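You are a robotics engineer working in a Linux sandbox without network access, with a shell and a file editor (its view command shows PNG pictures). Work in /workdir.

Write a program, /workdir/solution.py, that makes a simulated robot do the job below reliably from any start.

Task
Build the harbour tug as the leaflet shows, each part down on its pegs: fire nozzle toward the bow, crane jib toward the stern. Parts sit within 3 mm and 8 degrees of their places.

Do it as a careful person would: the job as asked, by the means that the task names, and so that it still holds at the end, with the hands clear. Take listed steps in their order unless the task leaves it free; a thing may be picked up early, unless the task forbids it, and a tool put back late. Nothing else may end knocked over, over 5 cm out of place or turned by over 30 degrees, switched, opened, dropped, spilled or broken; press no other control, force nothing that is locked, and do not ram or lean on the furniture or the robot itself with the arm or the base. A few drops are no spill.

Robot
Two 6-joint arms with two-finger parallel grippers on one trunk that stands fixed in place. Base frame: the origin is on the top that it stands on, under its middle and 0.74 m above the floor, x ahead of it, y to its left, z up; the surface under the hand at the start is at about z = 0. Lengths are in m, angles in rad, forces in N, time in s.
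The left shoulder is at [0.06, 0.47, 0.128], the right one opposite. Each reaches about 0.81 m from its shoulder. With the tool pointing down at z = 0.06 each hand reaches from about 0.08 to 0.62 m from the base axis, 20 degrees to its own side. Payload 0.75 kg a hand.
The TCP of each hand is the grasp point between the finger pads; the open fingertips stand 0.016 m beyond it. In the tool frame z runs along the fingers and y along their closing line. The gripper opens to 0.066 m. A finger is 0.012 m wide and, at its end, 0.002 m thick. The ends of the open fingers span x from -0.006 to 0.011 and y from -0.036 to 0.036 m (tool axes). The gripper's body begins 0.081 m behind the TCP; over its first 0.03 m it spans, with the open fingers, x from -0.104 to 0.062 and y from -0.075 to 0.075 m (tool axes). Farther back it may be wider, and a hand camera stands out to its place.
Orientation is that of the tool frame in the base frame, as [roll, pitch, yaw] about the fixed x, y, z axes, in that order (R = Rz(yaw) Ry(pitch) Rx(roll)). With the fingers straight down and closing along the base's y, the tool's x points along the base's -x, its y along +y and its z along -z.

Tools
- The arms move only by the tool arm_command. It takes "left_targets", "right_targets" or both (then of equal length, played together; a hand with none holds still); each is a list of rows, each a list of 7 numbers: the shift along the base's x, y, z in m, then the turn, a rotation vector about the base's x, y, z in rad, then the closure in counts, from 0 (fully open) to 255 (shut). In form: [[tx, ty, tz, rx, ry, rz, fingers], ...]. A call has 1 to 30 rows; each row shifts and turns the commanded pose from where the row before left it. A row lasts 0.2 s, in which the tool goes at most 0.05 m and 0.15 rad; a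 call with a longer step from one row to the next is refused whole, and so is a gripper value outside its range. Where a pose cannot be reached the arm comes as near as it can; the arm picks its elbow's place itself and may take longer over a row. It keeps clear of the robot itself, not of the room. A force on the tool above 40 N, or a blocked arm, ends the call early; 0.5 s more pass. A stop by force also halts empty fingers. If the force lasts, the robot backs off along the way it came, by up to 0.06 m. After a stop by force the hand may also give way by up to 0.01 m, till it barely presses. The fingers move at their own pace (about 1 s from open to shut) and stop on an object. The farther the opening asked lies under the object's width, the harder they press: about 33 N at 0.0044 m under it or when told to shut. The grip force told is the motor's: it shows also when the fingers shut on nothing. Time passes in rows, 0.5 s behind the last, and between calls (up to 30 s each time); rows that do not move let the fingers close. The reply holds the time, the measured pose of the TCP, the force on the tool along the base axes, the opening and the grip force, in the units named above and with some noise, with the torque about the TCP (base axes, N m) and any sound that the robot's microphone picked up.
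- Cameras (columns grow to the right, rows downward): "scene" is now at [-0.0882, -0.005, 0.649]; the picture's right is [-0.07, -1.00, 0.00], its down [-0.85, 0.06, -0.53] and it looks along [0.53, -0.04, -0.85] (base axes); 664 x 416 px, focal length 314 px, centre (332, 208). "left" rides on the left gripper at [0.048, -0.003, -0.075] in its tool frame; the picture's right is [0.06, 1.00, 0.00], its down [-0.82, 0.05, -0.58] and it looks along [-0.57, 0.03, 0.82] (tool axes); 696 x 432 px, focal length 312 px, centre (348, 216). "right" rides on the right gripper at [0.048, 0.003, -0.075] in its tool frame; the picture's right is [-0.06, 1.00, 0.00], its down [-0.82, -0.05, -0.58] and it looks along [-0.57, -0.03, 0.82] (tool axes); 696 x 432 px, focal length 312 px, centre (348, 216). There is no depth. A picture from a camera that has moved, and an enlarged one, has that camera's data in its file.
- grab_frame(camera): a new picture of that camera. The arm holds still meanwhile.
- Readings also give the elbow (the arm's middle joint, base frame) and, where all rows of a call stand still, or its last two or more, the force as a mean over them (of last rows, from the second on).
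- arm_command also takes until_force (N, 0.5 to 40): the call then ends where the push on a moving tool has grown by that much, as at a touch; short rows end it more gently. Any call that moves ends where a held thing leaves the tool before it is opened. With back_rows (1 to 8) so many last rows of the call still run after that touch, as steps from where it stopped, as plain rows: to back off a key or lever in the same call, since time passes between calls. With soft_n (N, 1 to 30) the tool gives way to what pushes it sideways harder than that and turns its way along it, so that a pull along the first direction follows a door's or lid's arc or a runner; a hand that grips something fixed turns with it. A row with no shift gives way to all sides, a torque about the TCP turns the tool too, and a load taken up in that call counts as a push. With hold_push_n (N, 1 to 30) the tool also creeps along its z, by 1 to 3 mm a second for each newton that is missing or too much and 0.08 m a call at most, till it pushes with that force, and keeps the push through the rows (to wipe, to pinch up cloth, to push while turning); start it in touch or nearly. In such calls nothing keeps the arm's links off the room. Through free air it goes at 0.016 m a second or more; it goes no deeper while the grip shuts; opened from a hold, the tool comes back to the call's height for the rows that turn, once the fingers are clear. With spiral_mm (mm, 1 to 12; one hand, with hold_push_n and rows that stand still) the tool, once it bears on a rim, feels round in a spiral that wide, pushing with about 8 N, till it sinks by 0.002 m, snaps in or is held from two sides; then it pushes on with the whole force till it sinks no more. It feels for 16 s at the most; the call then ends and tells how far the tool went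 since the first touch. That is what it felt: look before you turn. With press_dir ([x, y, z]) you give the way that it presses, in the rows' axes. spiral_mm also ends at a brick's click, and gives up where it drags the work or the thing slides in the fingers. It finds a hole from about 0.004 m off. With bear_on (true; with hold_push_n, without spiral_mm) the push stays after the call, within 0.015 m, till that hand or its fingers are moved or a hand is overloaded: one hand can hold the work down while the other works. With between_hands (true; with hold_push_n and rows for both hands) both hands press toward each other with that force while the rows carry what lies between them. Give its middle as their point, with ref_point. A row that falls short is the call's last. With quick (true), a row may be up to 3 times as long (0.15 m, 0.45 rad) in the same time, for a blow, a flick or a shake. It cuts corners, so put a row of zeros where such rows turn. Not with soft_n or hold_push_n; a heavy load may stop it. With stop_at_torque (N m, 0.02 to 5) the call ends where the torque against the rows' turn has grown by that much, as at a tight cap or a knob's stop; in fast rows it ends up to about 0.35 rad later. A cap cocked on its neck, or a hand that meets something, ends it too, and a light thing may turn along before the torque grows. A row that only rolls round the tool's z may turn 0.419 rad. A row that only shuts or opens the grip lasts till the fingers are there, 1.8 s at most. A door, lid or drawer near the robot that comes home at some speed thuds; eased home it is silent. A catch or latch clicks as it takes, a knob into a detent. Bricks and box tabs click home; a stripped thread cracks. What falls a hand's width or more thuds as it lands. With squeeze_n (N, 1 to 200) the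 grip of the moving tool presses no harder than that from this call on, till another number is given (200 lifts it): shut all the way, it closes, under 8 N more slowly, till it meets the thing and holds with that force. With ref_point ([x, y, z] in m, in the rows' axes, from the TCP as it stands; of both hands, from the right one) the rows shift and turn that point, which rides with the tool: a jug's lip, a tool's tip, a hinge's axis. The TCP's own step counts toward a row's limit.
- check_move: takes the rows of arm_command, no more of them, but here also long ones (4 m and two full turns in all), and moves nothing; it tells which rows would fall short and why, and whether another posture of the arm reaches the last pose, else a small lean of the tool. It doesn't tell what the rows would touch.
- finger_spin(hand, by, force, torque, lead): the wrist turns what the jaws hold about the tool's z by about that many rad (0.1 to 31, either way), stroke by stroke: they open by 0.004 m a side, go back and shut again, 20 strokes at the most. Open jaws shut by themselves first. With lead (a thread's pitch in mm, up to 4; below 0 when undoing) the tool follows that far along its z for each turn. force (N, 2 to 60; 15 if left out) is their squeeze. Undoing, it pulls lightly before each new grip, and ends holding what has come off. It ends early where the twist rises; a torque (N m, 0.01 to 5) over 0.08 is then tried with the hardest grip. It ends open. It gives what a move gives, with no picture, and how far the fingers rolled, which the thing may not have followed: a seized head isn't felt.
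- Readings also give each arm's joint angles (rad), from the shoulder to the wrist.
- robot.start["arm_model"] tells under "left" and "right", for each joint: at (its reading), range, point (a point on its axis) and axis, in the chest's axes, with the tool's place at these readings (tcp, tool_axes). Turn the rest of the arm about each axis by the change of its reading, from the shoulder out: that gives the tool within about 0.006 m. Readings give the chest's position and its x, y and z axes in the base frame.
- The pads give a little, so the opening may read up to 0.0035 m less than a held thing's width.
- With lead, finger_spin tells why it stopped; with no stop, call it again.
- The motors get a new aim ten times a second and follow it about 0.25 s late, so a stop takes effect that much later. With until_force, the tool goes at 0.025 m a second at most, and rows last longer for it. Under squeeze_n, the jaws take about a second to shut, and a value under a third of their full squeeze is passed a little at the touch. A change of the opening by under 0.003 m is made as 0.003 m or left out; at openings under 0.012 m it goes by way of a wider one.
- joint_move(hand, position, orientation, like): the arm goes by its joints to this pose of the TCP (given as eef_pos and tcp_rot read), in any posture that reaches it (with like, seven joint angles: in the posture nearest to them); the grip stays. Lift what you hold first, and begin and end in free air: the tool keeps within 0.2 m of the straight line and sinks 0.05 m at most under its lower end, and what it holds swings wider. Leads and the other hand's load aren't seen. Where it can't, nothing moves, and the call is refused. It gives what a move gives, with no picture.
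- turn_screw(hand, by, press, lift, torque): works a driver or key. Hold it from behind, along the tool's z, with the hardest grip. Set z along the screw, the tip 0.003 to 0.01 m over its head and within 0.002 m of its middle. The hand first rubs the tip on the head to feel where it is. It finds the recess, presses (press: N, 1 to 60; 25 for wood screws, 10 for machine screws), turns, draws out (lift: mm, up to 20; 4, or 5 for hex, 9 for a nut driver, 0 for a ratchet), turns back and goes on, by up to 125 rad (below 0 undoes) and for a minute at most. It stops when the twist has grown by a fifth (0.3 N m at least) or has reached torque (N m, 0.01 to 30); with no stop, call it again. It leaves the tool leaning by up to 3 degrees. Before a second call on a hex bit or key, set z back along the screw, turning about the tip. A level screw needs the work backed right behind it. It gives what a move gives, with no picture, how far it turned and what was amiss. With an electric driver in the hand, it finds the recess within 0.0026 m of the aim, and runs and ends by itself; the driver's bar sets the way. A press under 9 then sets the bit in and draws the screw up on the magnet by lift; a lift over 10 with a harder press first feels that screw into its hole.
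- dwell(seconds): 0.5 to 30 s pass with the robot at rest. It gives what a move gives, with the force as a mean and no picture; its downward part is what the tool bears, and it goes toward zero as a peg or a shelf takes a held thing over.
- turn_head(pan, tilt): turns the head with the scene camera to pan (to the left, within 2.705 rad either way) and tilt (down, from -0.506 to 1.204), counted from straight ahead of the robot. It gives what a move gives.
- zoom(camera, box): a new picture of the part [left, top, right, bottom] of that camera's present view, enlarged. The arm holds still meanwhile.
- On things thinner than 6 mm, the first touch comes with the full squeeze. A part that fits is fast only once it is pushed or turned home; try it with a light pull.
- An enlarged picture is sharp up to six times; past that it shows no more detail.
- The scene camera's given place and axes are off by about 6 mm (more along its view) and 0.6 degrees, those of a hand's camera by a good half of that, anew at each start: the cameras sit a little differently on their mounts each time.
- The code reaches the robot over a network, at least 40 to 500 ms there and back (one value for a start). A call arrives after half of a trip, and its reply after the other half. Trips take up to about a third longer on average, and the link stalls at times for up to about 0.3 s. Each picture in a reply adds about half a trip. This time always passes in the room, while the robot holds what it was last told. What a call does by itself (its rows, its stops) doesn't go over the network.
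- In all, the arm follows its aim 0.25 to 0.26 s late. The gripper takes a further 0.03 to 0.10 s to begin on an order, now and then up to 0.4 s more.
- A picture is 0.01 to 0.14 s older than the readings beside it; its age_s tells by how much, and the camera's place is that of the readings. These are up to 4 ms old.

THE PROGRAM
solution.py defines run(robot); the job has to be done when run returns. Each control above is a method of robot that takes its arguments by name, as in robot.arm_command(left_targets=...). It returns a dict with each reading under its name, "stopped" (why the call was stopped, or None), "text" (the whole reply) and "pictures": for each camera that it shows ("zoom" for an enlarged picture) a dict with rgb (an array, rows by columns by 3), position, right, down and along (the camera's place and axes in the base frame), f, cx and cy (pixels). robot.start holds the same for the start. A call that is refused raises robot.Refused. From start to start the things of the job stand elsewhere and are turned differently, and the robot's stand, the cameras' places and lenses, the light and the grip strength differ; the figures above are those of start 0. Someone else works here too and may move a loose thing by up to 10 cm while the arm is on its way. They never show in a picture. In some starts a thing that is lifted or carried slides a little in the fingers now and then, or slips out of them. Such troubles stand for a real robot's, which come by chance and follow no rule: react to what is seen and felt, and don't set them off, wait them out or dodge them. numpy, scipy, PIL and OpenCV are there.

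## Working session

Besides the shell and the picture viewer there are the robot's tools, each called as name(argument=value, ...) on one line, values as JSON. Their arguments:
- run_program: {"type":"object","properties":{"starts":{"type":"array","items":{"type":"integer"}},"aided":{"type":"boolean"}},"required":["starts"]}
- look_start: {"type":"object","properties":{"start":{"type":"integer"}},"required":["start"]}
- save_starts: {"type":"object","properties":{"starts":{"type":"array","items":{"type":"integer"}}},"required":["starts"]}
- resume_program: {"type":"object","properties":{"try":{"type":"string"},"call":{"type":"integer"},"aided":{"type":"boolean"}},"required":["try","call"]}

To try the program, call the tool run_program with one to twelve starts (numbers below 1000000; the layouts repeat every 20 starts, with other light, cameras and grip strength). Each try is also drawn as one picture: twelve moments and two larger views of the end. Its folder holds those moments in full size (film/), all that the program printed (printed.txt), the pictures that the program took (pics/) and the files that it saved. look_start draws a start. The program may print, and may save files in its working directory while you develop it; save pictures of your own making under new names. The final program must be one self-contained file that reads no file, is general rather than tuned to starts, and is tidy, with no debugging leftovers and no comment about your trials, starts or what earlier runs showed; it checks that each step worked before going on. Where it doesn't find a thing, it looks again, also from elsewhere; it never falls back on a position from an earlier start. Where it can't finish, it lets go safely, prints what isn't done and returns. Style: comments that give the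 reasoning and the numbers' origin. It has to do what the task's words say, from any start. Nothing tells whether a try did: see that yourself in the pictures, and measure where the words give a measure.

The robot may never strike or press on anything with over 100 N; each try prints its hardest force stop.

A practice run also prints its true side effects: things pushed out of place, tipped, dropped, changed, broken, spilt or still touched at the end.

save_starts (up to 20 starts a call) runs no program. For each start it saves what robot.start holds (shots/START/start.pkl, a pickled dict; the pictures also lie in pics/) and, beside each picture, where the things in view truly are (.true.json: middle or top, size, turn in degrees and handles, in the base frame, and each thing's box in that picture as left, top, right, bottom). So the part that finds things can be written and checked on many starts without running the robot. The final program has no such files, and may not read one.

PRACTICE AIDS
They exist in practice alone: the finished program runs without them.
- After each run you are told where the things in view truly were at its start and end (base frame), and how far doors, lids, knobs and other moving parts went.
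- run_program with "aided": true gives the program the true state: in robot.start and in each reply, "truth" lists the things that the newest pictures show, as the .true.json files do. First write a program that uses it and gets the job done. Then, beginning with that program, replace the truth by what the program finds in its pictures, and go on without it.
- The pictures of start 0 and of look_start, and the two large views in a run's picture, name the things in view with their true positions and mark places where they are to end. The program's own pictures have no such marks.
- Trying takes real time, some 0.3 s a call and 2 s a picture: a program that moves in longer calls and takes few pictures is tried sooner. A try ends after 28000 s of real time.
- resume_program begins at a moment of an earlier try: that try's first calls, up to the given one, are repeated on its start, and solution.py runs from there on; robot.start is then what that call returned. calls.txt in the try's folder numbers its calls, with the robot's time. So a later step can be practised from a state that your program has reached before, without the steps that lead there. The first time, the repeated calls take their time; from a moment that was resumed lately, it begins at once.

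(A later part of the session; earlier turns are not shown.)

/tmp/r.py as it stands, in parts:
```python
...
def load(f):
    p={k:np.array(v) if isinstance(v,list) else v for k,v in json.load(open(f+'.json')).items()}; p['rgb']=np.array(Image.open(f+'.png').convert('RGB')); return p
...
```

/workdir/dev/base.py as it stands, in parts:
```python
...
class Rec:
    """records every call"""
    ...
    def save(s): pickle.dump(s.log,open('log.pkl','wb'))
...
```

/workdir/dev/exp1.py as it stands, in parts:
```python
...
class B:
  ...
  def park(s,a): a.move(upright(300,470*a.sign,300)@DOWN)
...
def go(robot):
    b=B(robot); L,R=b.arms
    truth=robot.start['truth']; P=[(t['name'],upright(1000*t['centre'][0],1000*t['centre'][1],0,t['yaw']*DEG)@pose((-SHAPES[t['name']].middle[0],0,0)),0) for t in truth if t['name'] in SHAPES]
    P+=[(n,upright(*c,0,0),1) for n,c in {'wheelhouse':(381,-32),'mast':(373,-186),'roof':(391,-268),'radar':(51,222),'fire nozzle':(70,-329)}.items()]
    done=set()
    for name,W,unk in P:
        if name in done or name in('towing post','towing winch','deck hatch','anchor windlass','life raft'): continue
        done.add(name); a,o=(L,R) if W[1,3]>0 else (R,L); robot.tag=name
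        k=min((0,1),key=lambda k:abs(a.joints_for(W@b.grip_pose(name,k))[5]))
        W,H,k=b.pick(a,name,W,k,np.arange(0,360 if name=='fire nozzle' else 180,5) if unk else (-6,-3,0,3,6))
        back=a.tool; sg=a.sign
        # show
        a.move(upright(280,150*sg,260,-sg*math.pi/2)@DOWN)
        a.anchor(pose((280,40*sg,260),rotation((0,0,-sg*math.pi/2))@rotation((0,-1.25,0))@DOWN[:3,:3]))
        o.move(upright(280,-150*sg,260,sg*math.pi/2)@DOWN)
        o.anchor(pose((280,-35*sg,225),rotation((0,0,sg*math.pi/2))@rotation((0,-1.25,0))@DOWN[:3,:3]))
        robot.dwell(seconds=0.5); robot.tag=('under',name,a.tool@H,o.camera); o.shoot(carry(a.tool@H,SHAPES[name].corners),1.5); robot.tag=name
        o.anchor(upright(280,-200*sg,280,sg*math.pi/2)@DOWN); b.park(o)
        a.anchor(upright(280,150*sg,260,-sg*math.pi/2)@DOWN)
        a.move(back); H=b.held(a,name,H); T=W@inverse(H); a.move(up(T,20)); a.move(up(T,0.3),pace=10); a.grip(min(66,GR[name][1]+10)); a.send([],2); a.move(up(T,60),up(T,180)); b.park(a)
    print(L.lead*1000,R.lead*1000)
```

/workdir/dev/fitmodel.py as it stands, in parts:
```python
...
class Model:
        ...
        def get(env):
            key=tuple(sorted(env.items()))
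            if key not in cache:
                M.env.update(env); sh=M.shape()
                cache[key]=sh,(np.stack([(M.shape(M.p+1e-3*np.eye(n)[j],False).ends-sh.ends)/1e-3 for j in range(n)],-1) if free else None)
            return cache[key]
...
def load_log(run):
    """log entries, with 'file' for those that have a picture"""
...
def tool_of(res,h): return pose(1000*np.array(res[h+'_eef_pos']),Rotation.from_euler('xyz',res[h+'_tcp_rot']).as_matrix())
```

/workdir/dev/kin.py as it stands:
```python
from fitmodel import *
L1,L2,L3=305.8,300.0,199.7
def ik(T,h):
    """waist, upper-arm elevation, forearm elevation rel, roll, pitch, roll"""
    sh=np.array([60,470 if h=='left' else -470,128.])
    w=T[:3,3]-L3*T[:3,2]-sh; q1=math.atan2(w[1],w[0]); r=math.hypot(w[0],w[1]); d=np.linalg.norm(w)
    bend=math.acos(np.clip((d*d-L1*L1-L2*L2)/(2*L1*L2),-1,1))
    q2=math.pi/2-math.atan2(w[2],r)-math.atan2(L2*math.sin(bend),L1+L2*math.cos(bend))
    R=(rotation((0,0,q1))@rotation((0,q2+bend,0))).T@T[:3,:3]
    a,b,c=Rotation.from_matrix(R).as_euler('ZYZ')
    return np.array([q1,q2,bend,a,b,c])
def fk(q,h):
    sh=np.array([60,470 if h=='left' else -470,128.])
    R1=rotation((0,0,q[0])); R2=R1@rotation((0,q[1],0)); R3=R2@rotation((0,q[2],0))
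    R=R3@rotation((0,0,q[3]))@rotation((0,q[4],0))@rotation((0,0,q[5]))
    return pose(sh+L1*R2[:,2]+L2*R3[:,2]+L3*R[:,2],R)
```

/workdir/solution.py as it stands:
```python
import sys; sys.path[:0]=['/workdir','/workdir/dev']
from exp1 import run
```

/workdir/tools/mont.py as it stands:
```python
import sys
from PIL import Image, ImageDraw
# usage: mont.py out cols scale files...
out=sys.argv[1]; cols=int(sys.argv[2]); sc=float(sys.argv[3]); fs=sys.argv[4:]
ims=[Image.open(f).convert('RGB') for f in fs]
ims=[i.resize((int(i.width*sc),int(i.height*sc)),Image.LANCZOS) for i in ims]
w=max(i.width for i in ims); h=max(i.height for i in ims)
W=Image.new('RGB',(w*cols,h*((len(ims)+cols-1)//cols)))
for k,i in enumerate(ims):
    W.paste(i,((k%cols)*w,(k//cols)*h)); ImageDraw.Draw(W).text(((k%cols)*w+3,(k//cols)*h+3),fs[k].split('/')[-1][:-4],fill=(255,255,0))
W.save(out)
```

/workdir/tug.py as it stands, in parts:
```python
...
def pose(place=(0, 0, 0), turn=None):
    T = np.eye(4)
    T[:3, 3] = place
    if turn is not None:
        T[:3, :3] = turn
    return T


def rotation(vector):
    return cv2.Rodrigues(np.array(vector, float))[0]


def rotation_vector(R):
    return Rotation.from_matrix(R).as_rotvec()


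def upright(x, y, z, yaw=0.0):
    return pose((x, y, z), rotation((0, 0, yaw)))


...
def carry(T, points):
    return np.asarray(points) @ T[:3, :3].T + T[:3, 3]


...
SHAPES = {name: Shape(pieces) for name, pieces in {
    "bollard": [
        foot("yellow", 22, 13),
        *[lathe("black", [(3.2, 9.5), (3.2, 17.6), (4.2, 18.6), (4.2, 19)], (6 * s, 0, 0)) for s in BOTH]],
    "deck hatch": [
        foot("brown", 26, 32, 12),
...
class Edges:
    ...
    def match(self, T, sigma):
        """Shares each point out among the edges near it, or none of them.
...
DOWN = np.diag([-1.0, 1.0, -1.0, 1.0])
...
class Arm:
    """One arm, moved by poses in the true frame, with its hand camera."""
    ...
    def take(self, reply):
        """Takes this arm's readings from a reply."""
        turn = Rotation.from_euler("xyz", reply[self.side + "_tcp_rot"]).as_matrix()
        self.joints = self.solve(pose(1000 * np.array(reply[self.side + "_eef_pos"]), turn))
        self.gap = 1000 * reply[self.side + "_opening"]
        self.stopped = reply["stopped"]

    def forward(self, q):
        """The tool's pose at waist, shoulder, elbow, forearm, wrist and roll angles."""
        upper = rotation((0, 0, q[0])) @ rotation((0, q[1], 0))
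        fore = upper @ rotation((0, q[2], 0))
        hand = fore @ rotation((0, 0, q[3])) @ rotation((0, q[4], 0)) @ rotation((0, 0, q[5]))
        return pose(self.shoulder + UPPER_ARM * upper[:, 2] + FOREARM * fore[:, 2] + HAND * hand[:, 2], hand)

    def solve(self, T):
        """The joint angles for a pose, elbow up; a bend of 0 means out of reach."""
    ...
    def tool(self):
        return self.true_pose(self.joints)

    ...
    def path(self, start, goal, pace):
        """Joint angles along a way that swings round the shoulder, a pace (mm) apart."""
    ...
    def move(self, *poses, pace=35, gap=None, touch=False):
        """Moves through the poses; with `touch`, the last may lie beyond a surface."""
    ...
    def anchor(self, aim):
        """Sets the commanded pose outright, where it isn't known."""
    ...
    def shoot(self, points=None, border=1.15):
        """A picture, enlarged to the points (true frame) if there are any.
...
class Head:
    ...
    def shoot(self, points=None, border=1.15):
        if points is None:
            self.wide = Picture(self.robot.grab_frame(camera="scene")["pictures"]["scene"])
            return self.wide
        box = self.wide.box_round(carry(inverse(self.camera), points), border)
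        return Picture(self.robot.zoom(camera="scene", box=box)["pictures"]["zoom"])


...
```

```bash
cd /workdir && python3 - <<'EOF'
p='dev/exp1.py'; s=open(p).read()
a=s.index("        a.move(upright(280,150*sg,260,-sg*math.pi/2)@DOWN)"); b=s.index("        a.move(back)")
s=s[:a]+'''        az=math.atan2(-470,110); roll=a.joints[5]*0
        a.move(upright(300,300*sg,300,-sg*0.6)@DOWN,a.forward([az*sg*0.6,-0.2,1.4,0,0.9,0]),a.forward([az*sg,-0.15,1.35,0,0.25,0]))
        o.move(o.forward([-az*sg*0.6,-0.25,1.5,0,0.9,0]),o.forward([-az*sg,-0.2,1.45,0,0.25,0]))
        robot.dwell(seconds=0.5); robot.tag=('under',name,a.tool@H,o.camera); o.shoot(carry(a.tool@H,SHAPES[name].corners),1.5); robot.tag=name
        o.move(o.forward([-az*sg*0.6,-0.25,1.5,0,0.9,0])); b.park(o)
        a.move(a.forward([az*sg*0.6,-0.2,1.4,0,0.9,0]),upright(300,300*sg,300,-sg*0.6)@DOWN)
'''+s[b:]
open(p,'w').write(s)
EOF
```

```text
(no output)
```

run_program(starts=[6], aided=true)

```text
start 6: the program ran to its end; ended at 717 s after 377 calls; force stops 0; side effects: none; picture: runs/008_start6/film.png
truly, at the start (base frame, m): tug hull middle [0.249, -0.117, 0.037], turned -92.0 degrees; deckhouse middle [0.398, 0.092, 0.017], turned -76.0 degrees; towing winch middle [0.313, -0.441, 0.015], turned -110.0 degrees; towing post middle [0.174, 0.135, 0.014], turned -52.0 degrees; deck hatch middle [0.431, -0.543, 0.006], turned -158.0 degrees; anchor windlass middle [0.146, 0.045, 0.012], turned -18.0 degrees; capstan middle [0.289, -0.543, 0.011], turned -8.0 degrees; bollard middle [0.073, 0.05, 0.01], turned 176.0 degrees; bollard middle [0.115, -0.207, 0.01], turned 11.0 degrees; life raft middle [0.422, -0.135, 0.011], turned -177.0 degrees; life raft middle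 [0.242, 0.197, 0.011], turned 48.0 degrees; lifeboat middle [0.247, -0.506, 0.012], turned 76.0 degrees; crane post middle [0.107, -0.105, 0.022], turned 29.0 degrees; crane jib middle [0.332, 0.205, 0.012], turned -137.0 degrees; smoke stack middle [0.081, 0.345, 0.02], turned 48.0 degrees; smoke stack middle [0.436, -0.395, 0.02], turned 126.0 degrees
truly, at the end (base frame, m): tug hull middle [0.249, -0.117, 0.037], turned -92.0 degrees; deckhouse middle [0.437, 0.1, 0.017], turned -74.0 degrees; towing winch middle [0.313, -0.441, 0.015], turned -110.0 degrees; towing post middle [0.174, 0.135, 0.014], turned -52.0 degrees; deck hatch middle [0.431, -0.543, 0.006], turned -158.0 degrees; anchor windlass middle [0.146, 0.045, 0.012], turned -18.0 degrees; capstan middle [0.293, -0.544, 0.011], turned -7.0 degrees; bollard middle [0.076, 0.049, 0.01], turned 176.0 degrees; bollard middle [0.115, -0.207, 0.01], turned 11.0 degrees; life raft middle [0.422, -0.135, 0.011], turned -177.0 degrees; life raft middle [0.242, 0.197, 0.011], turned 48.0 degrees; lifeboat middle [0.25, -0.507, 0.012], turned 76.0 degrees; crane post middle [0.106, -0.104, 0.022], turned 29.0 degrees; crane jib middle [0.331, 0.204, 0.012], turned -137.0 degrees; smoke stack middle [0.081, 0.345, 0.02], turned 48.0 degrees; smoke stack middle [0.436, -0.395, 0.02], turned 126.0 degrees
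73.37 49.8   0.28] yaw 175.8 tilt 0.06
  at grasp [-1.15  0.74  0.97  0.04 -0.3   0.05] 2
  gap 12.5
  held q 0.73 [-0.17  0.45 -0.15] [-0.31  0.05 -0.37]
  held q 0.69 [ 0.07 -0.02 -0.03] [-0.02  0.01 -0.04]
lifeboat seen q 0.81 [ 244.07 -505.43    0.1 ] yaw 76.2 tilt 0.23
  at grasp [ 1.21 -1.2   1.01  0.16  0.2   0.16] 2
  gap 15.6
  held q 0.71 [-0.14 -0.44  0.22] [-0.38  0.04 -0.36]
  held q 0.77 [ 0.05  0.43 -0.16] [-0.11 -0.02  0.15]
crane post seen q 0.73 [ 106.43 -105.28    0.37] yaw 28.7 tilt 0.09
  at grasp [-0.15  0.51  0.57 -0.14  0.12 -0.05] 0
  gap 15.2
  held q 0.70 [-0.3  -0.22 -0.01] [-0.43 -0.    0.33]
  held q 0.72 [ 0.05 -0.12 -0.06] [-0.21 -0.02  0.12]
crane jib seen q 0.60 [318.18 192.41   1.63] yaw -137.0 tilt 0.31
  at grasp [-0.23 -0.02  0.71  0.29 -0.04 -0.12] 2
  gap 14.4
  held q 0.65 [-0.19  0.17  0.05] [0.78 0.08 0.21]
  held q 0.63 [ 0.11 -0.2  -0.08] [-0.12 -0.01  0.09]
smoke stack seen q 0.75 [ 80.33 345.19   0.25] yaw 47.6 tilt 0.13
  at grasp [ -0.99  -1.62 -72.93   0.61   0.53  -0.  ] 2
  gap 0.0
  held q 0.26 [ 0.59  3.48 -0.86] [2.07 1.46 0.57]
  held q 0.10 [4.07 0.25 0.29] [-0.29 -0.09 -0.13]
wheelhouse seen q 0.72 [376.54 -26.18   0.67] yaw 63.5 tilt 0.23
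  at grasp [ 0.35  0.18 -0.17 -0.04 -0.05  0.05] 0
  gap 39.0
  held q 0.75 [-0.09  0.06  0.04] [-0.69 -0.03  0.31]
  held q 0.71 [0.16 0.32 0.11] [ 1.13 -0.03  2.05]
mast seen q 0.73 [ 365.38 -180.94   -0.03] yaw 94.7 tilt 0.08
  at grasp [-1.15 -0.67  0.18 -0.03 -0.11  0.21] 2
  gap 17.2
  held q 0.73 [-0.08  0.13  0.23] [-0.06 -0.02 -0.01]
  held q 0.71 [-0.01  0.03 -0.02] [-0.06  0.02  0.04]
roof seen q 0.70 [ 392.03 -266.63    0.39] yaw 109.8 tilt 0.43
  at grasp [-0.14  1.46  0.93 -0.22  0.09  0.27] 2
  gap 45.2
  held q 0.75 [0.39 0.05 0.14] [-1.09 -0.1   0.43]
  held q 0.72 [-0.08 -0.06  0.02] [-0.06  0.01  0.  ]
radar seen q 0.54 [ 51.8  229.17  -0.48] yaw 31.3 tilt 0.33
  at grasp [  49.55  131.69 -292.85   -2.47    0.47   25.32] 2
  gap 0.0
  held q 0.09 [ 0.94 -0.33  2.35] [0.27 0.69 0.08]
  held q 0.02 [0.09 0.18 0.01] [-0.18  0.23 -0.07]
fire nozzle seen q 0.73 [  67.15 -319.4     0.47] yaw -124.9 tilt 0.03
  at grasp [-1.9   2.09 -1.05 -0.02 -0.34  0.15] 2
  gap 13.3
  held q 0.76 [0.42 0.28 0.12] [-0.3  -0.09  0.27]
  held q 0.25 [-0.69 -2.7   1.58] [-0.32  0.09  0.24]
[[ -0.62 -11.39  -9.78 -17.68   3.1   -5.13]
 [  4.22 -19.52   5.75  22.89   7.46   8.99]] [[ -5.01  -3.05 -12.42  -0.93  -5.32  -7.59]
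 [  1.36   9.43   2.43   3.94   6.73   2.41]]
```

```bash
cd /workdir/dev && head -30 ../runs/008_start6/printed.txt | tail -18; cat > t2.py <<'EOF'
from fitmodel import *
L=load_log(sys.argv[1])
for e in L[1:]:
    r=e['res']
    if r is None: print(e['n'],e['name'],'REFUSED',e['err']); continue
    extra=[l for l in r['text'].split('\n') if not re.match(r'(clock|left_|right_|chest|head pan)',l) and 'picture' not in l.lower()[:10]]
    if e['name'] in('arm_command','joint_move') and (extra or r['stopped']): print(e['n'],e['name'],e['tag'] if isinstance(e['tag'],str) else '',r['stopped'],[x[:260] for x in extra])
EOF
python3 t2.py 008 | head -60; python3 -c "
from fitmodel import *
L=load_log('008')
fs=[e['file'] for e in L[1:] if e['name']=='zoom' and isinstance(e['tag'],tuple)]
import subprocess; subprocess.run(['python3','../tools/mont.py','/tmp/a.png','3','0.8']+fs)"
```

```text
  hull q 0.68 [-0.18  0.32 -0.27 -0.05  0.05  0.05]
[-0.61 -0.13  0.24  0.91  0.7  -3.12] [-1.26  0.16 -0.3 ] [-0.06  0.02 -0.05]
deckhouse seen q 0.67 [398.17  92.52   1.25] yaw -75.9 tilt 0.07
  at grasp [0.88 0.07 2.07 0.13 0.42 0.15] 2
  gap 51.1
  held q 0.65 [ 0.19 -0.21 -0.16] [ 0.92 -0.03  0.26]
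  held q 0.18 [ 0.33 -1.44  2.28] [-1.29 -0.89 -1.68]
capstan seen q 0.71 [ 285.12 -543.44    1.13] yaw -7.7 tilt 0.06
  at grasp [ 0.56 -1.87  2.7   0.08  0.42  0.3 ] 2
  gap 13.7
  held q 0.76 [-0.06 -0.44  0.19] [ 0.31 -0.01  0.27]
  held q 0.73 [0.02 0.04 0.22] [-0.05 -0.    0.06]
bollard seen q 0.73 [73.37 49.8   0.28] yaw 175.8 tilt 0.06
  at grasp [-1.15  0.74  0.97  0.04 -0.3   0.05] 2
  gap 12.5
  held q 0.73 [-0.17  0.45 -0.15] [-0.31  0.05 -0.37]
  held q 0.69 [ 0.07 -0.02 -0.03] [-0.02  0.01 -0.04]
lifeboat seen q 0.81 [ 244.07 -505.43    0.1 ] yaw 76.2 tilt 0.23
2 arm_command  None ["left joints allow a turn about the tool's z of: [2.967, -2.967]"]
6 arm_command  None ["right joints allow a turn about the tool's z of: [2.967, -2.967]"]
9 arm_command  None ["left joints allow a turn about the tool's z of: [2.967, -2.967]"]
11 arm_command  None ["left joints allow a turn about the tool's z of: [4.538, -1.396]"]
13 arm_command  None ["left joints allow a turn about the tool's z of: [0.698, -5.236]"]
14 arm_command  None ["left joints allow a turn about the tool's z of: [0.349, -5.585]"]
16 arm_command  None ["left joints allow a turn about the tool's z of: [1.571, -4.363]"]
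18 arm_command  None ["left joints allow a turn about the tool's z of: [2.967, -2.967]"]
20 arm_command  None ["left joints allow a turn about the tool's z of: [2.967, -2.967]"]
21 arm_command  None ["left joints allow a turn about the tool's z of: [2.967, -2.967]"]
22 arm_command  None ["right joints allow a turn about the tool's z of: [2.967, -2.967]"]
24 arm_command  None ["right joints allow a turn about the tool's z of: [4.363, -1.571]"]
26 arm_command  None ["right joints allow a turn about the tool's z of: [0.524, -5.411]"]
27 arm_command  None ["right joints allow a turn about the tool's z of: [0.175, -5.76]"]
29 arm_command  None ["right joints allow a turn about the tool's z of: [1.571, -4.363]"]
31 arm_command  None ["right joints allow a turn about the tool's z of: [2.793, -3.142]"]
33 arm_command  None ["right joints allow a turn about the tool's z of: [2.793, -3.142]"]
34 arm_command  None ["right joints allow a turn about the tool's z of: [2.967, -2.967]"]
35 arm_command deckhouse None ["left joints allow a turn about the tool's z of: [2.618, -3.491]"]
37 arm_command deckhouse None ["left joints allow a turn about the tool's z of: [2.618, -3.491]"]
38 arm_command deckhouse None ["left joints allow a turn about the tool's z of: [2.618, -3.491]"]
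39 arm_command deckhouse None ["left joints allow a turn about the tool's z of: [2.618, -3.491]"]
40 arm_command deckhouse None ["left joints allow a turn about the tool's z of: [2.618, -3.491]"]
41 arm_command deckhouse None ["left joints allow a turn about the tool's z of: [2.618, -3.491]"]
42 arm_command deckhouse None ["left joints allow a turn about the tool's z of: [2.618, -3.491]"]
43 arm_command deckhouse None ["left joints allow a turn about the tool's z of: [2.618, -3.491]"]
45 arm_command deckhouse stopped in row 6 (left hand): the held thing left the tool; the commanded pose is now the measured one ["left joints allow a turn about the tool's z of: [2.618, -3.491]", 'heard: thud', 'stopped in row 6 (left hand): the held thing left the tool; the commanded pose is now the measured one']
47 arm_command deckhouse None ["left joints allow a turn about the tool's z of: [3.142, -2.967]"]
48 arm_command deckhouse None ["left joints allow a turn about the tool's z of: [3.142, -2.967]"]
49 arm_command deckhouse None ["right joints allow a turn about the tool's z of: [2.967, -3.142]"]
52 arm_command deckhouse None ["right joints allow a turn about the tool's z of: [2.967, -3.142]"]
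53 arm_command deckhouse None ["right joints allow a turn about the tool's z of: [2.967, -2.967]"]
54 arm_command deckhouse None ["left joints allow a turn about the tool's z of: [2.967, -2.967]"]
55 arm_command deckhouse None ["left joints allow a turn about the tool's z of: [2.618, -3.491]"]
57 arm_command deckhouse None ["left joints allow a turn about the tool's z of: [2.618, -3.316]"]
58 arm_command deckhouse None ["left joints allow a turn about the tool's z of: [2.618, -3.316]"]
59 arm_command deckhouse None ["left joints allow a turn about the tool's z of: [2.618, -3.316]"]
60 arm_command deckhouse None ["left joints allow a turn about the tool's z of: [2.618, -3.316]"]
61 arm_command deckhouse None ["left joints allow a turn about the tool's z of: [2.618, -3.316]"]
62 arm_command deckhouse None ["left joints allow a turn about the tool's z of: [2.967, -2.967]"]
63 arm_command capstan None ["right joints allow a turn about the tool's z of: [3.142, -2.793]"]
65 arm_command capstan None ["right joints allow a turn about the tool's z of: [3.142, -2.793]"]
66 arm_command capstan None ["right joints allow a turn about the tool's z of: [3.142, -2.793]"]
67 arm_command capstan None ["right joints allow a turn about the tool's z of: [3.142, -2.793]"]
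68 arm_command capstan None ["right joints allow a turn about the tool's z of: [3.142, -2.793]"]
69 arm_command capstan None ["right joints allow a turn about the tool's z of: [3.142, -2.793]"]
70 arm_command capstan None ["right joints allow a turn about the tool's z of: [3.142, -2.793]"]
71 arm_command capstan None ["right joints allow a turn about the tool's z of: [3.142, -2.793]"]
73 arm_command capstan None ["right joints allow a turn about the tool's z of: [3.142, -2.793]"]
74 arm_command capstan None ["right joints allow a turn about the tool's z of: [2.967, -2.967]"]
75 arm_command capstan None ["right joints allow a turn about the tool's z of: [2.967, -3.142]"]
76 arm_command capstan None ["left joints allow a turn about the tool's z of: [3.142, -2.967]"]
79 arm_command capstan None ["left joints allow a turn about the tool's z of: [2.967, -2.967]"]
80 arm_command capstan None ["left joints allow a turn about the tool's z of: [2.967, -2.967]"]
81 arm_command capstan None ["right joints allow a turn about the tool's z of: [2.967, -2.967]"]
82 arm_command capstan None ["right joints allow a turn about the tool's z of: [3.142, -2.793]"]
84 arm_command capstan None ["right joints allow a turn about the tool's z of: [3.142, -2.793]"]
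85 arm_command capstan None ["right joints allow a turn about the tool's z of: [3.142, -2.793]"]
86 arm_command capstan None ["right joints allow a turn about the tool's z of: [3.142, -2.793]"]
87 arm_command capstan None ["right joints allow a turn about the tool's z of: [3.142, -2.793]"]Traceback (most recent call last):
  File "/workdir/dev/t2.py", line 7, in <module>
    if e['name'] in('arm_command','joint_move') and (extra or r['stopped']): print(e['n'],e['name'],e['tag'] if isinstance(e['tag'],str) else '',r['stopped'],[x[:260] for x in extra])
                                                                             ~~~~~^^^^^^^^^^^^^^^^^^^^^^^^^^^^^^^^^^^^^^^^^^^^^^^^^^^^^^^^^^^^^^^^^^^^^^^^^^^^^^^^^^^^^^^^^^^^^^^^^^^^^
BrokenPipeError: [Errno 32] Broken pipe
```

View /tmp/a.png

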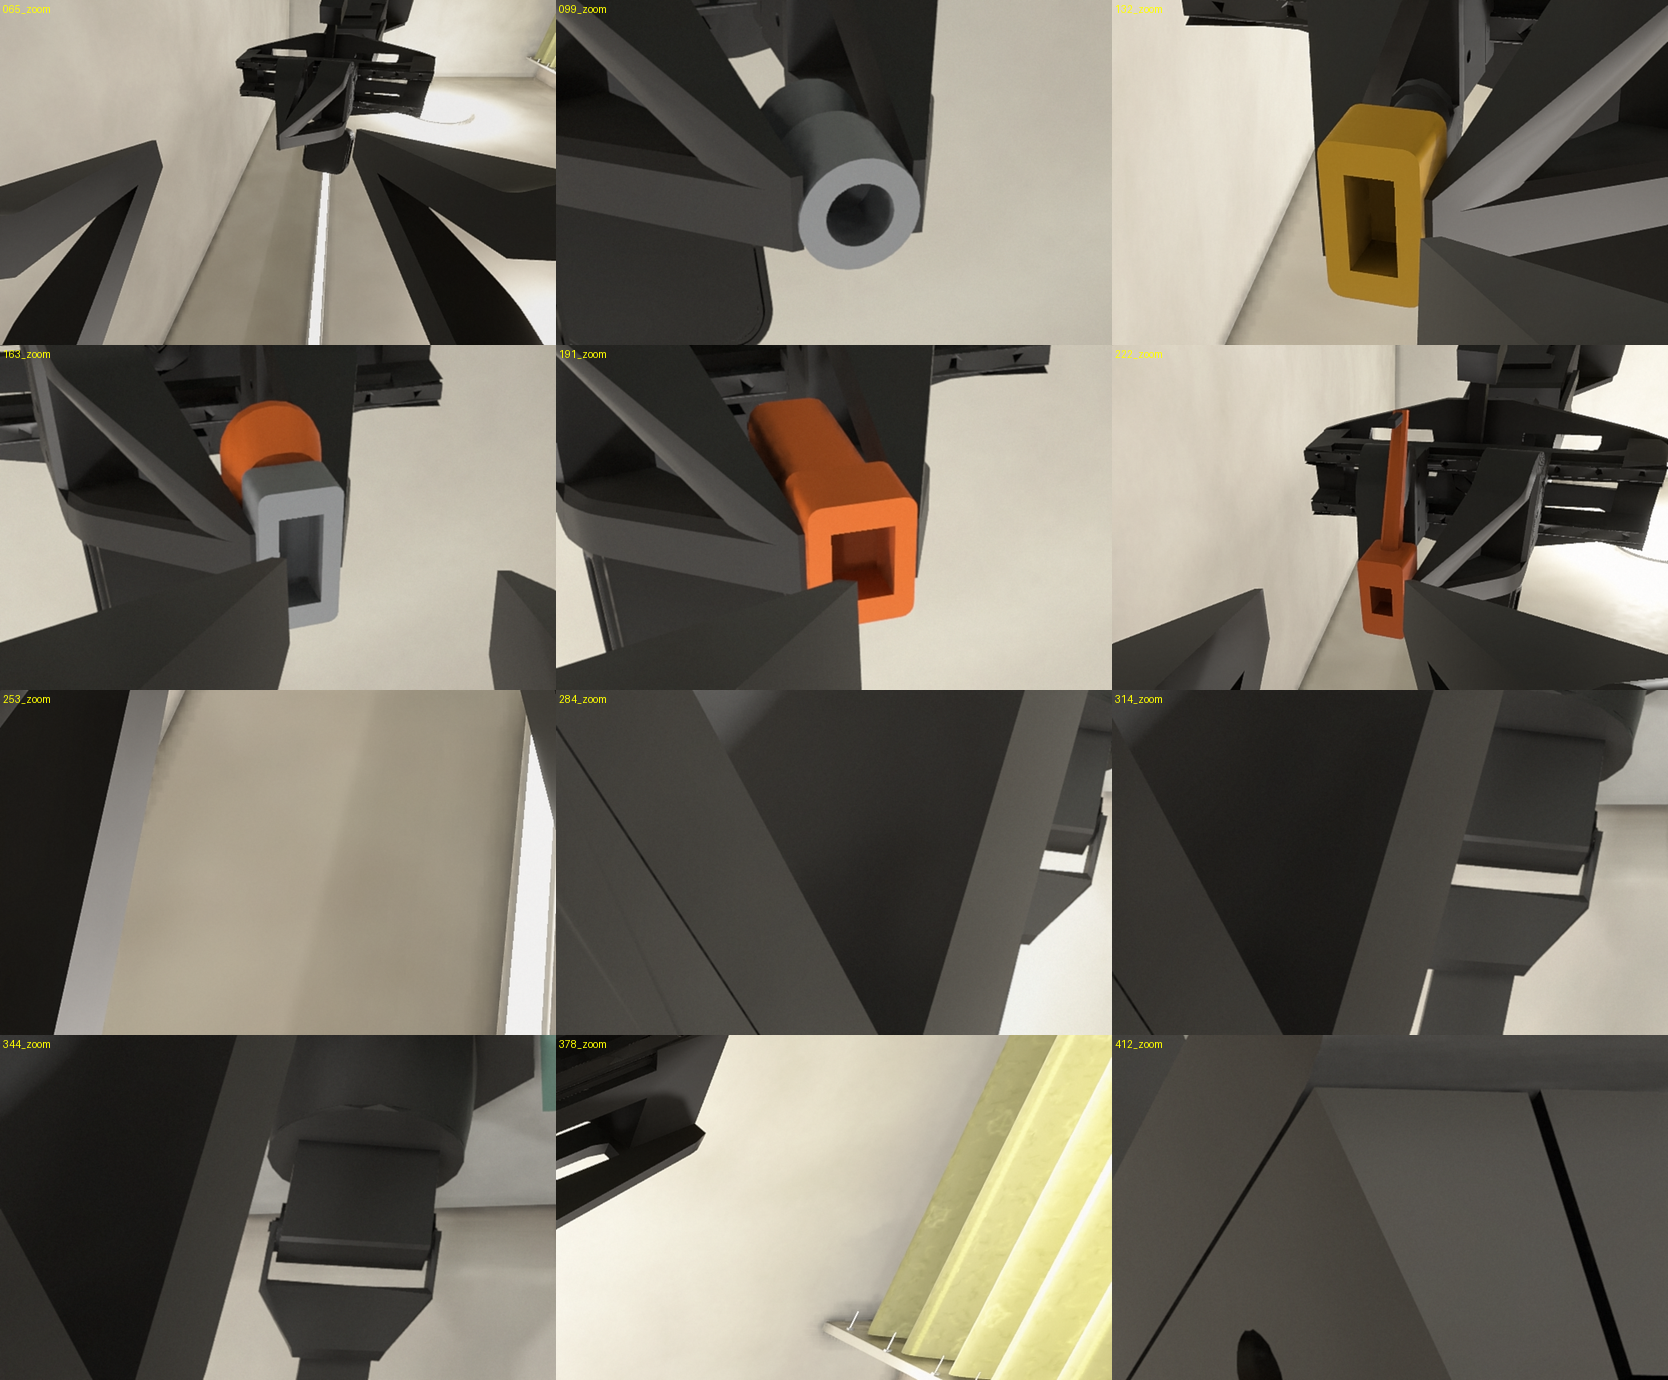

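```bash
cd /workdir/dev && sed -i "s/(clock|left_|right_|chest|head pan)/(clock|left_|right_|chest|head pan|\\\\w+ joints allow)/" t2.py && python3 t2.py 008 | cut -c1-420 | head -14; python3 - <<'EOF'
from kin import *
np.set_printoptions(suppress=True,precision=1,linewidth=170)
L=load_log('008')
for e in L[38:47]:
    if e['name']=='arm_command': print(e['n'],len(e['kw']['left_targets']),e['res']['clock'],e['res']['left_eef_pos'],e['res']['left_opening'],e['res']['left_finger_force'],e['res']['left_force'])
# lag data
class R: pass
r=R(); r.start=pickle.load(open('/workdir/shots/6/start.pkl','rb'))
A={h:Arm(r,h) for h in ('left','right')}; aim={}; prev=L[0]['res']
X=[]
for e in L[1:215]:
    res=e['res']
    if e['name']=='joint_move': aim[e['kw']['hand']]=pose(1000*np.array(e['kw']['position']),Rotation.from_euler('xyz',e['kw']['orientation']).as_matrix())
    if e['name']=='arm_command':
        h=list(e['kw'])[0].split('_')[0]; a=A[h]; q0=a.solve(aim[h])
        for row in e['kw'][h+'_targets']: aim[h]=pose(aim[h][:3,3]+1000*np.array(row[:3]),rotation(row[3:6])@aim[h][:3,:3])
        q=a.solve(tool_of(res,h)); qc=a.solve(aim[h])
        if 63<=e['n']<74 or 87<e['n']<100 or 130<e['n']<142: print(e['n'],h[0],len(e['kw'][h+'_targets']),'dcmd',1000*(qc-q0),'dq',1000*(q-a.solve(tool_of(prev,h))),'lag',1000*(qc-q))
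    if res and 'left_eef_pos' in res: prev=res
EOF
```

```text
45 arm_command deckhouse stopped in row 6 (left hand): the held thing left the tool; the commanded pose is now the measured one ['heard: thud', 'stopped in row 6 (left hand): the held thing left the tool; the commanded pose is now the measured one']
197 arm_command smoke stack stopped in row 23 (left hand): the arm was blocked (arm near the robot's body); the commanded pose is now the measured one ["left hand out of reach, approached as far as the arm can: row 23 (row 23: the arm would meet the robot's body; short by 0.008 m and 0.0 rad)", 'stops so far: 1', "stopped in row 23 (left hand): the arm was blocked (arm near the robot's body); the commanded pose is no
198 joint_move smoke stack None ['stops so far: 1']
200 arm_command smoke stack None ["left hand out of reach, approached as far as the arm can: row 2 (row 2: the arm would meet the robot's body; short by 0.016 m and 0.0 rad)", 'stops so far: 1']
201 arm_command smoke stack None ["left hand out of reach, approached as far as the arm can: row 7 (row 7: the arm would meet the robot's body; short by 0.009 m and 0.0 rad)", 'stops so far: 1']
202 arm_command smoke stack None ['stops so far: 1']
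203 arm_command smoke stack None ['stops so far: 1']
204 arm_command smoke stack None ['stops so far: 1']
205 arm_command smoke stack None ['stops so far: 1']
206 arm_command smoke stack None ['stops so far: 1']
208 arm_command smoke stack None ['stops so far: 1']
209 arm_command smoke stack None ['stops so far: 1']
210 arm_command smoke stack None ['stops so far: 1']
211 arm_command smoke stack None ['stops so far: 1']
38 4 67.7 [0.3992, 0.0892, 0.0231] 0.0659 0.0 [-0.6, 0.8, 1.3]
39 3 68.9 [0.3985, 0.0893, 0.0228] 0.0659 0.0 [8.4, -8.7, -1.0]
40 3 70.1 [0.3985, 0.0893, 0.023] 0.0659 0.0 [4.1, -3.0, -4.0]
41 3 71.6 [0.3988, 0.0891, 0.0232] 0.0511 33.0 [7.7, -9.2, 0.3]
42 3 72.8 [0.3987, 0.0891, 0.0233] 0.0511 33.0 [7.2, -7.9, -1.0]
43 5 74.4 [0.3978, 0.0893, 0.0422] 0.0511 33.1 [0.0, -0.3, -7.2]
45 7 76.5 [0.3986, 0.0881, 0.1923] 0.0 16.7 [7.0, -6.8, 4.6]
63 r 11 dcmd [-305.3  123.7  650.3   -5.2 -780.4 -164.4] dq [-310.   123.4  643.6   -7.3 -775.8 -164.5] lag [ 8.3 -9.3 -1.5  0.8  1.3  8.3]
65 r 4 dcmd [  -5.4   80.1   85.6    4.3 -167.   -12. ] dq [  -3.3   85.    85.4   -3.1 -175.6   -4.3] lag [  6.2 -14.3  -1.2   8.3   9.9   0.7]
66 r 4 dcmd [ -0.   54.2  29.6   1.5 -83.3   0.1] dq [  1.9  56.9  27.    0.3 -80.6   4. ] lag [  4.4 -17.    1.4   9.4   7.2  -3.3]
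67 r 3 dcmd [ 1.4 -6.4  1.1  1.5  3.3  0. ] dq [-1.4  0.4  0.5  2.9 -0.7 -5.5] lag [  7.1 -23.8   2.    8.   11.3   2.2]
68 r 3 dcmd [ 1.7 -3.1  1.   0.8  1.4  2.8] dq [ 0.9 -0.9  3.4 -0.8  1.5  3.5] lag [  7.9 -26.   -0.4   9.6  11.2   1.5]
69 r 3 dcmd [0. 0. 0. 0. 0. 0.] dq [ 0.9 -0.5  1.1 -0.  -0.5  1. ] lag [  6.9 -25.5  -1.5   9.6  11.7   0.5]
70 r 3 dcmd [0. 0. 0. 0. 0. 0.] dq [ 0.3 -0.4  0.4 -0.  -0.1  0.3] lag [  6.6 -25.1  -1.9   9.6  11.8   0.3]
71 r 5 dcmd [  1.5 -60.3 -51.4   0.1  87.   -2.6] dq [  0.5 -56.6 -36.5   2.9  86.2  -3.8] lag [  7.7 -28.8 -16.8   6.8  12.6   1.5]
73 r 7 dcmd [ -10.4 -226.  -385.4    0.2  610.2   -1.5] dq [   1.6 -233.  -385.1    3.2  611.    -0.7] lag [ -4.3 -21.8 -17.1   3.8  11.8   0.8]
88 r 8 dcmd [  -1.2 -307.1 -425.9    1.2  702.3   -3.8] dq [ -12.8 -308.4 -398.9    5.3  700.9  -15.3] lag [  8.7 -17.  -18.2   2.6   5.5  13.6]
89 r 6 dcmd [ 316.2   28.5 -357.3   -6.4  335.1  190.2] dq [ 312.8   11.4 -359.1   -3.7  340.9  190.6] lag [ 12.2   0.1 -16.4  -0.1  -0.4  13.1]
90 l 25 dcmd [-1536.7   659.1   -28.1     0.8  -652.3 -1462.6] dq [-1516.3   668.1   -51.2     1.6  -637.9 -1447.9] lag [ -3.3 -13.9  14.7  -2.4  -8.3   1. ]
92 l 4 dcmd [   0.9   58.4   63.     5.4 -120.3    8.6] dq [   2.2   52.7   70.6   -0.7 -125.3    9.2] lag [-4.6 -8.2  7.1  3.6 -3.3  0.4]
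93 l 4 dcmd [  0.   34.1  23.1   0.  -55.   -4.7] dq [  0.4  28.9  31.5   0.4 -60.3   0.7] lag [-5.  -2.9 -1.3  3.2  2.1 -4.9]
94 l 3 dcmd [ -1.1   1.1 -20.3  -0.   14.2  -1.7] dq [  0.    6.4 -10.8  -0.3  13.6   1.2] lag [ -6.2  -8.3 -10.9   3.5   2.7  -7.8]
95 l 3 dcmd [ -1.1 -21.1  19.1  -0.  -12.1  -2. ] dq [ -4.   -2.6  10.8   7.  -10.6 -10. ] lag [ -3.3 -26.7  -2.6  -3.5   1.2   0.2]
96 l 3 dcmd [0. 0. 0. 0. 0. 0.] dq [ 0.  -1.2  1.2  0.  -0.   0. ] lag [ -3.3 -25.6  -3.8  -3.5   1.2   0.1]
97 l 3 dcmd [0. 0. 0. 0. 0. 0.] dq [ 0.  -0.2 -0.1 -0.   0.3  0. ] lag [ -3.3 -25.4  -3.7  -3.5   1.    0.1]
98 l 5 dcmd [ -0.1 -34.4 -39.4  -5.4  66.8   8.4] dq [ -1.3 -27.2 -33.   -1.2  67.2   5.2] lag [ -2.1 -32.5 -10.1  -7.8   0.5   3.3]
133 l 10 dcmd [546.2 -51.6  69.4 -10.3 656.4  12.5] dq [549.8 -44.6  51.2 -34.1 649.3  34.1] lag [ -0.7  -6.2 -10.3  -3.8  11.3   2.9]
134 l 12 dcmd [802.9  73.    7.4  -1.3 907.5  -8.4] dq [801.7  74.3  -3.9  -3.7 914.3  -1.8] lag [ 0.5 -7.5  1.1 -1.4  4.5 -3.7]
135 r 23 dcmd [-732.3  151.3   12.7    4.3 1557.9   11.1] dq [-732.2  154.4    1.8  -17.7 1547.4   27.4] lag [  2.    1.9 -16.5  -1.1   8.3   7.7]
136 r 14 dcmd [ -799.1  -398.3   639.2    16.8  -287.7 -1541.2] dq [ -793.1  -389.3   635.7     8.2  -287.4 -1529.8] lag [ -4.   -7.1 -13.    7.5   8.   -3.7]
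138 r 7 dcmd [   4.4  265.9  419.1  -20.9 -649.6   19.5] dq [  -6.   262.9  411.6  -17.8 -648.1    5.7] lag [ 6.4 -4.  -5.5  4.4  6.6 10.1]
139 r 4 dcmd [  6.6  65.8  33.8  12.  -98.8   1. ] dq [  3.3  71.6  28.5   8.1 -95.8   2.5] lag [ 9.8 -9.9 -0.2  8.3  3.7  8.6]
140 r 3 dcmd [0. 0. 0. 0. 0. 0.] dq [ 0.2 -0.3  5.6  0.1 -4.2  0.2] lag [ 9.6 -9.5 -5.7  8.3  7.9  8.4]
141 r 2 dcmd [0. 0. 0. 0. 0. 0.] dq [-0.1  0.   0.5 -0.  -0.5 -0.1] lag [ 9.7 -9.6 -6.2  8.3  8.4  8.5]
```

```bash
cd /workdir/dev && cat > t3.py <<'EOF'
from kin import *
np.set_printoptions(suppress=True,precision=1,linewidth=190)
L=load_log(sys.argv[1])
class R: pass
r=R(); r.start=pickle.load(open('/workdir/shots/6/start.pkl','rb'))
A={h:Arm(r,h) for h in ('left','right')}; aim={}; prev=L[0]['res']
def jac(a,q):
    T=a.forward(q); J=np.zeros((6,6))
    for j in range(6):
        T1=a.forward(q+1e-5*np.eye(6)[j]); J[:3,j]=(T1[:3,3]-T[:3,3])/1e-2; J[3:,j]=rotation_vector(T1[:3,:3]@T[:3,:3].T)/1e-5
    return J
X=[]
for e in L[1:int(sys.argv[2])]:
    res=e['res']
    if e['name']=='joint_move': aim[e['kw']['hand']]=pose(1000*np.array(e['kw']['position']),Rotation.from_euler('xyz',e['kw']['orientation']).as_matrix())
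    if e['name']=='arm_command':
        h=list(e['kw'])[0].split('_')[0]; a=A[h]; q0=a.solve(aim[h])
        for row in e['kw'][h+'_targets']: aim[h]=pose(aim[h][:3,3]+1000*np.array(row[:3]),rotation(row[3:6])@aim[h][:3,:3])
        T=tool_of(res,h); q=a.solve(T); qc=a.solve(aim[h])
        F=res.get(h+'_mean force',res[h+'_force'])
        tau=-jac(a,q).T@np.r_[F,res[h+'_moment']]
        X.append((e['n'],h,q,qc-q,tau))
        if h==sys.argv[3] and e['n']<int(sys.argv[4]): print(e['n'],len(e['kw'][h+'_targets']),'dq',np.round(1000*(q-a.solve(tool_of(prev,h)))).astype(int),'lag',1000*(qc-q),'tau/kp',1000*tau/[43,265,227,10,37,10],aim[h][:3,3]-T[:3,3])
    if res and 'left_eef_pos' in res: prev=res
EOF
python3 t3.py 008 196 right 125
```

```text
6 5 dq [-112 -253  265    1  -40 -115] lag [-14.5 -21.9   3.2   2.4  -0.4 -11.8] tau/kp [ 0.6  0.1  7.5  0.4 20.6 -4. ] [-4.1 -3.   4.3]
22 15 dq [1074  440 -126    2 -305   -7] lag [ -4.1  -1.9 -16.9   0.4  -5.6  -7.4] tau/kp [ -4.3  -2.5 -10.6  -4.6 -39.9   1. ] [3.5 3.5 5.8]
24 14 dq [    3  -105   291   -16  -207 -1447] lag [  1.1 -21.7   4.6  -3.3  -6.4  -4.8] tau/kp [-0.6  0.3 10.6 -4.6 36.6 -2.7] [-0.1 -0.6  6.1]
26 30 dq [   2  314 -348   -5   41 3822] lag [  2.1  -2.7 -18.9   0.8   5.3   5.5] tau/kp [  2.3  -3.2 -12.4  -6.9 -40.4  -0.5] [0.9 4.  6.8]
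27 5 dq [  1  30 -40   0  10 385] lag [  1.2  -1.3 -20.7   1.1   4.7   2.5] tau/kp [  5.3  -2.9 -12.3  -1.4 -42.1  -3.4] [1.4 4.3 6.7]
29 13 dq [   -2  -141   208    11   -73 -1313] lag [  3.1 -15.7 -17.7  -3.1   8.2   4.9] tau/kp [ 0.1  0.7 12.  -7.4 46.  -4. ] [ 0.9  3.2 11.5]
31 12 dq [    1  -349   411    -8   -66 -1296] lag [  0.1 -10.6 -10.7  -2.6   1.3   0.8] tau/kp [-1.9  1.4 10.5 -4.9 37.7  1.8] [1.7 2.4 6.2]
33 5 dq [   9  -69 -209   -1  278    4] lag [ -9.2  -7.  -25.6  -2.3   4.   -7.2] tau/kp [ 2.3 -3.7 -3.5 -2.1  9.8  2.5] [4.7 2.2 9.8]
34 15 dq [-1101  -128  -183    -1   309  -115] lag [  8.4  -5.  -29.3  -0.5  11.5  12. ] tau/kp [ -2.3  -3.5  -4.7 -12.7   8.4  -0.5] [0.5 1.9 9.8]
49 20 dq [ 1365   -19   -44   -59 -1557    72] lag [ -7.8   9.3 -36.2  54.6  -2.1 -49.8] tau/kp [  4.1  -1.4  -8.8  -3.8 -29.5  -3.8] [ 0.7 -0.4 13.9]
52 10 dq [-539  -43   51   46  660  -41] lag [ -8.3   1.  -17.1   8.8  -4.5  -7.9] tau/kp [  1.9  -1.6  -7.    7.5 -20.2   2.7] [ 2.  -0.4  8.1]
53 12 dq [-816   84  -14   12  893  -18] lag [ 2.  -7.2 -4.7 -0.7 11.   6.6] tau/kp [-0.7  2.4  4.7 -3.3 12.8 -0.4] [-2.8  0.3  3.1]
63 11 dq [-310  123  644   -7 -776 -164] lag [ 8.3 -9.3 -1.5  0.8  1.3  8.3] tau/kp [-0.1  2.   3.7 -6.8 -0.8 -0.7] [1.4 1.9 2.7]
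65 4 dq [  -3   85   85   -3 -176   -4] lag [  6.2 -14.3  -1.2   8.3   9.9   0.7] tau/kp [ 2.7  2.7  4.4 10.6 -0.5  0.5] [0.6 2.7 3.7]
66 4 dq [  2  57  27   0 -81   4] lag [  4.4 -17.    1.4   9.4   7.2  -3.3] tau/kp [ 2.4  3.1  4.6  1.1  1.  -1.7] [0.5 2.3 3.8]
67 3 dq [-1  0  1  3 -1 -5] lag [  7.1 -23.8   2.    8.   11.3   2.2] tau/kp [-0.9  3.   6.5 12.5 11.   5.3] [0.4 2.8 5.3]
68 3 dq [ 1 -1  3 -1  2  4] lag [  7.9 -26.   -0.4   9.6  11.2   1.5] tau/kp [ 1.8  1.6  8.7 15.1 26.3  5.1] [1.7 2.8 6.4]
69 3 dq [ 1 -1  1  0 -1  1] lag [  6.9 -25.5  -1.5   9.6  11.7   0.5] tau/kp [ 0.8  1.8  8.  10.2 27.4  3.8] [1.9 2.5 6.5]
70 3 dq [0 0 0 0 0 0] lag [  6.6 -25.1  -1.9   9.6  11.8   0.3] tau/kp [ 1.9  2.3  8.1 15.8 25.9  4.8] [2.  2.4 6.5]
71 5 dq [  0 -57 -36   3  86  -4] lag [  7.7 -28.8 -16.8   6.8  12.6   1.5] tau/kp [ 1.7 -4.3 -4.9 13.4  4.   2.9] [ 7.   0.8 11.1]
73 7 dq [   2 -233 -385    3  611   -1] lag [ -4.3 -21.8 -17.1   3.8  11.8   0.8] tau/kp [-2.2 -2.8 -4.5 -8.7  4.   1.6] [-0.4 -0.2 10.6]
74 30 dq [ 1506   -23  -434    40 -1056   139] lag [ 21.8  16.1 -53.3 -49.    4.9  48.8] tau/kp [ -3.   -1.8  -9.2   3.6 -32.6   4.8] [-4.6  2.5 17.8]
75 4 dq [ 144   40  -36   12 -169  -13] lag [ 11.5  12.2 -45.8 -61.3   3.   62.2] tau/kp [ -3.7  -2.1  -9.5   7.  -30.8   8. ] [-2.2 -0.5 16. ]
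81 24 dq [-731  157   -8  -62 1547   65] lag [ 11.9   7.8 -20.3  -2.7  12.3  15.4] tau/kp [ 0.9  2.7  4.3  8.  10.5 -3.3] [-0.4  3.4  3.7]
82 13 dq [-918 -182  488   -5 -319 -188] lag [  0.9 -12.1 -14.2   4.4   3.8   5.1] tau/kp [ 0.1  0.2  8.7 -3.5 24.8  0.4] [1.7 0.6 7.3]
84 7 dq [  13  258  373   -2 -609    5] lag [ -2.7 -19.9   6.1   1.2   3.1  -2.4] tau/kp [ 2.8  2.4  4.3  1.7  0.5 -2.6] [-1.3 -0.1  3.5]
85 4 dq [ -4  51  29  -1 -87   1] lag [ -3.6 -18.6   8.3   9.6   5.3  -2.7] tau/kp [-5.   8.   7.4 -0.7 -9.5  8.5] [-2.2  1.1  2.8]
86 3 dq [-1 -1  0  3  1 -5] lag [ -2.8 -18.    8.5   6.7   4.2   2.2] tau/kp [-5.5 -0.7 -3.5  1.2 -5.   7.7] [-2.2  0.9  2.6]
87 2 dq [0 0 0 0 0 0] lag [ -2.9 -18.2   8.9   6.7   4.2   2.1] tau/kp [-3.5 -0.8 -3.6 -3.9 -5.9  1.7] [-2.3  0.9  2.6]
88 8 dq [ -13 -308 -399    5  701  -15] lag [  8.7 -17.  -18.2   2.6   5.5  13.6] tau/kp [ 0.  -2.8 -3.6 10.6  7.6  0.9] [2.4 2.  9.7]
89 6 dq [ 313   11 -359   -4  341  191] lag [ 12.2   0.1 -16.4  -0.1  -0.4  13.1] tau/kp [ -1.   -0.8  -7.  -12.1 -14.2   2.4] [2.1 2.9 4.8]
103 20 dq [ 1351   -27   -37    -7 -1555    23] lag [  4.    1.5 -24.7   2.5 -13.8  -3.2] tau/kp [  2.3  -1.5  -8.8  -6.2 -29.1  -6.9] [-2.4 -2.1 14.1]
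106 10 dq [-537  -53   70   14  629  -17] lag [ -1.6   3.8 -22.9   1.9  14.4   0.4] tau/kp [-2.3  3.3  5.6  4.5 19.2  5.9] [ 0.1 -0.3  6.5]
107 12 dq [-807   70    2   -5  915   -3] lag [  0.   13.  -28.   -0.6  11.8   2.3] tau/kp [-1.3  3.   5.3 -6.6 10.9 -1.5] [ 3.5 -0.1  5.1]
117 19 dq [ -176   -32   764    -4  -749 -1503] lag [  2.4 -10.7   3.    4.7   5.1   4.3] tau/kp [ -2.3   1.4   3.1 -16.9  -3.6  -3.6] [-1.3  1.5  1.3]
119 4 dq [   9   92  101   -3 -189   17] lag [ 3.9 -8.1 -0.9  9.7  5.  -0.3] tau/kp [ 0.9  1.8  3.6 -5.  -1.7 -1.7] [0.4 2.2 1.7]
120 4 dq [  -1   66   39   -3 -104    1] lag [-0.8 -7.8 -4.4 13.   9.6 -7.6] tau/kp [  0.5   2.2   4.3 -13.   -0.8  -8.6] [1.  1.5 2.4]
121 3 dq [-6  0  2 -1  1 -7] lag [  4.9 -21.8  -6.6  15.5  16.6  -2.6] tau/kp [-4.2  1.5  7.5 -6.7 17.7  0.5] [2.2 2.7 5.5]
122 3 dq [ 2  1 -2  2 -1  2] lag [  8.2 -23.7 -21.2  15.   19.1  -5.3] tau/kp [ -0.5  -3.   -6.1   7.6 -11.2   5.2] [7.9 2.4 9.2]
123 3 dq [ -2  -1   0   6  -1 -13] lag [  9.7 -22.3 -21.    9.3  20.2   7.4] tau/kp [-0.9 -0.8 -0.6  8.2 -0.9  5.2] [7.4 2.  8.9]
124 3 dq [ 0  0  0  0 -1  0] lag [ 10.  -22.  -20.8   9.5  20.7   7.5] tau/kp [-0.4 -0.1  0.9  5.9  1.3  4.2] [7.2 2.1 8.8]
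```

```bash
cd /workdir && sed -n 60,70p runs/008_start6/calls.txt | cut -c1-300; cat > dev/exp2.py <<'EOF'
import sys; sys.path[:0]=['/workdir','/workdir/dev']
from tug import *
from base import Rec
np.set_printoptions(suppress=True,precision=1,linewidth=170,floatmode='fixed',sign=' ')
def run(robot0):
    robot=Rec(robot0)
    try: go(robot)
    finally: robot.save()
def go(robot):
    a=Arm(robot,'right'); out=open('o.txt','w')
    T=upright(330,-200,200,0.7)@DOWN
    a.anchor(T); q0=a.solve(T)
    def rep(tag):
        a.shoot(); print(tag.ljust(12),1000*(a.joints-q0),file=out)
    def rows(r,rest=2): a.take(robot.arm_command(right_targets=[list(map(float,x))+[0] for x in r]+[[0]*7]*rest))
    rep('anchor')
    z=lambda d:[0,0,d/1000,0,0,0]
    for k in range(8): rows([z(10)]); rows([z(-10)]); rep('updown')
    for k in range(6): rows([z(2)]*5+[z(-2)]*5); rep('updown5')
    for k in range(8): rows([z(0.05*(-1)**k)]); rep('tiny')
    for k in range(3): rows([z(0)]); rep('zero')
    for k in range(6): rows([z(33.333)]*3+[z(-20)]*4+[z(-19.999)]); rep('big')
    for k in range(4): rows([[0.0334,0.0123,0.01,0,0,0.1234]]*5); rows([[-0.0167,-0.00615,-0.005,0,0,-0.0617]]*10); rep('loop')
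    for k in range(4): rows([z(20)]); a.anchor(T); rep('jm')
    for k in range(4): rows([z(10)]); robot.arm_command(right_targets=[z(-10)+[0]]+[[0]*7]*8); rep('longrest')
    for k in range(4): rows([z(10)]); robot.arm_command(right_targets=[z(-1)+[0]]*10+[[0]*7]*2); rep('slow')
EOF
sed -i 's/exp1/exp2/' solution.py
```

```text
60 111.0 s arm_command
61 113.4 s arm_command
62 116.8 s arm_command
63 119.5 s arm_command
64 119.6 s zoom
65 121.0 s arm_command
66 122.4 s arm_command
67 123.6 s arm_command
68 124.7 s arm_command
69 126.1 s arm_command
70 127.2 s arm_command
```

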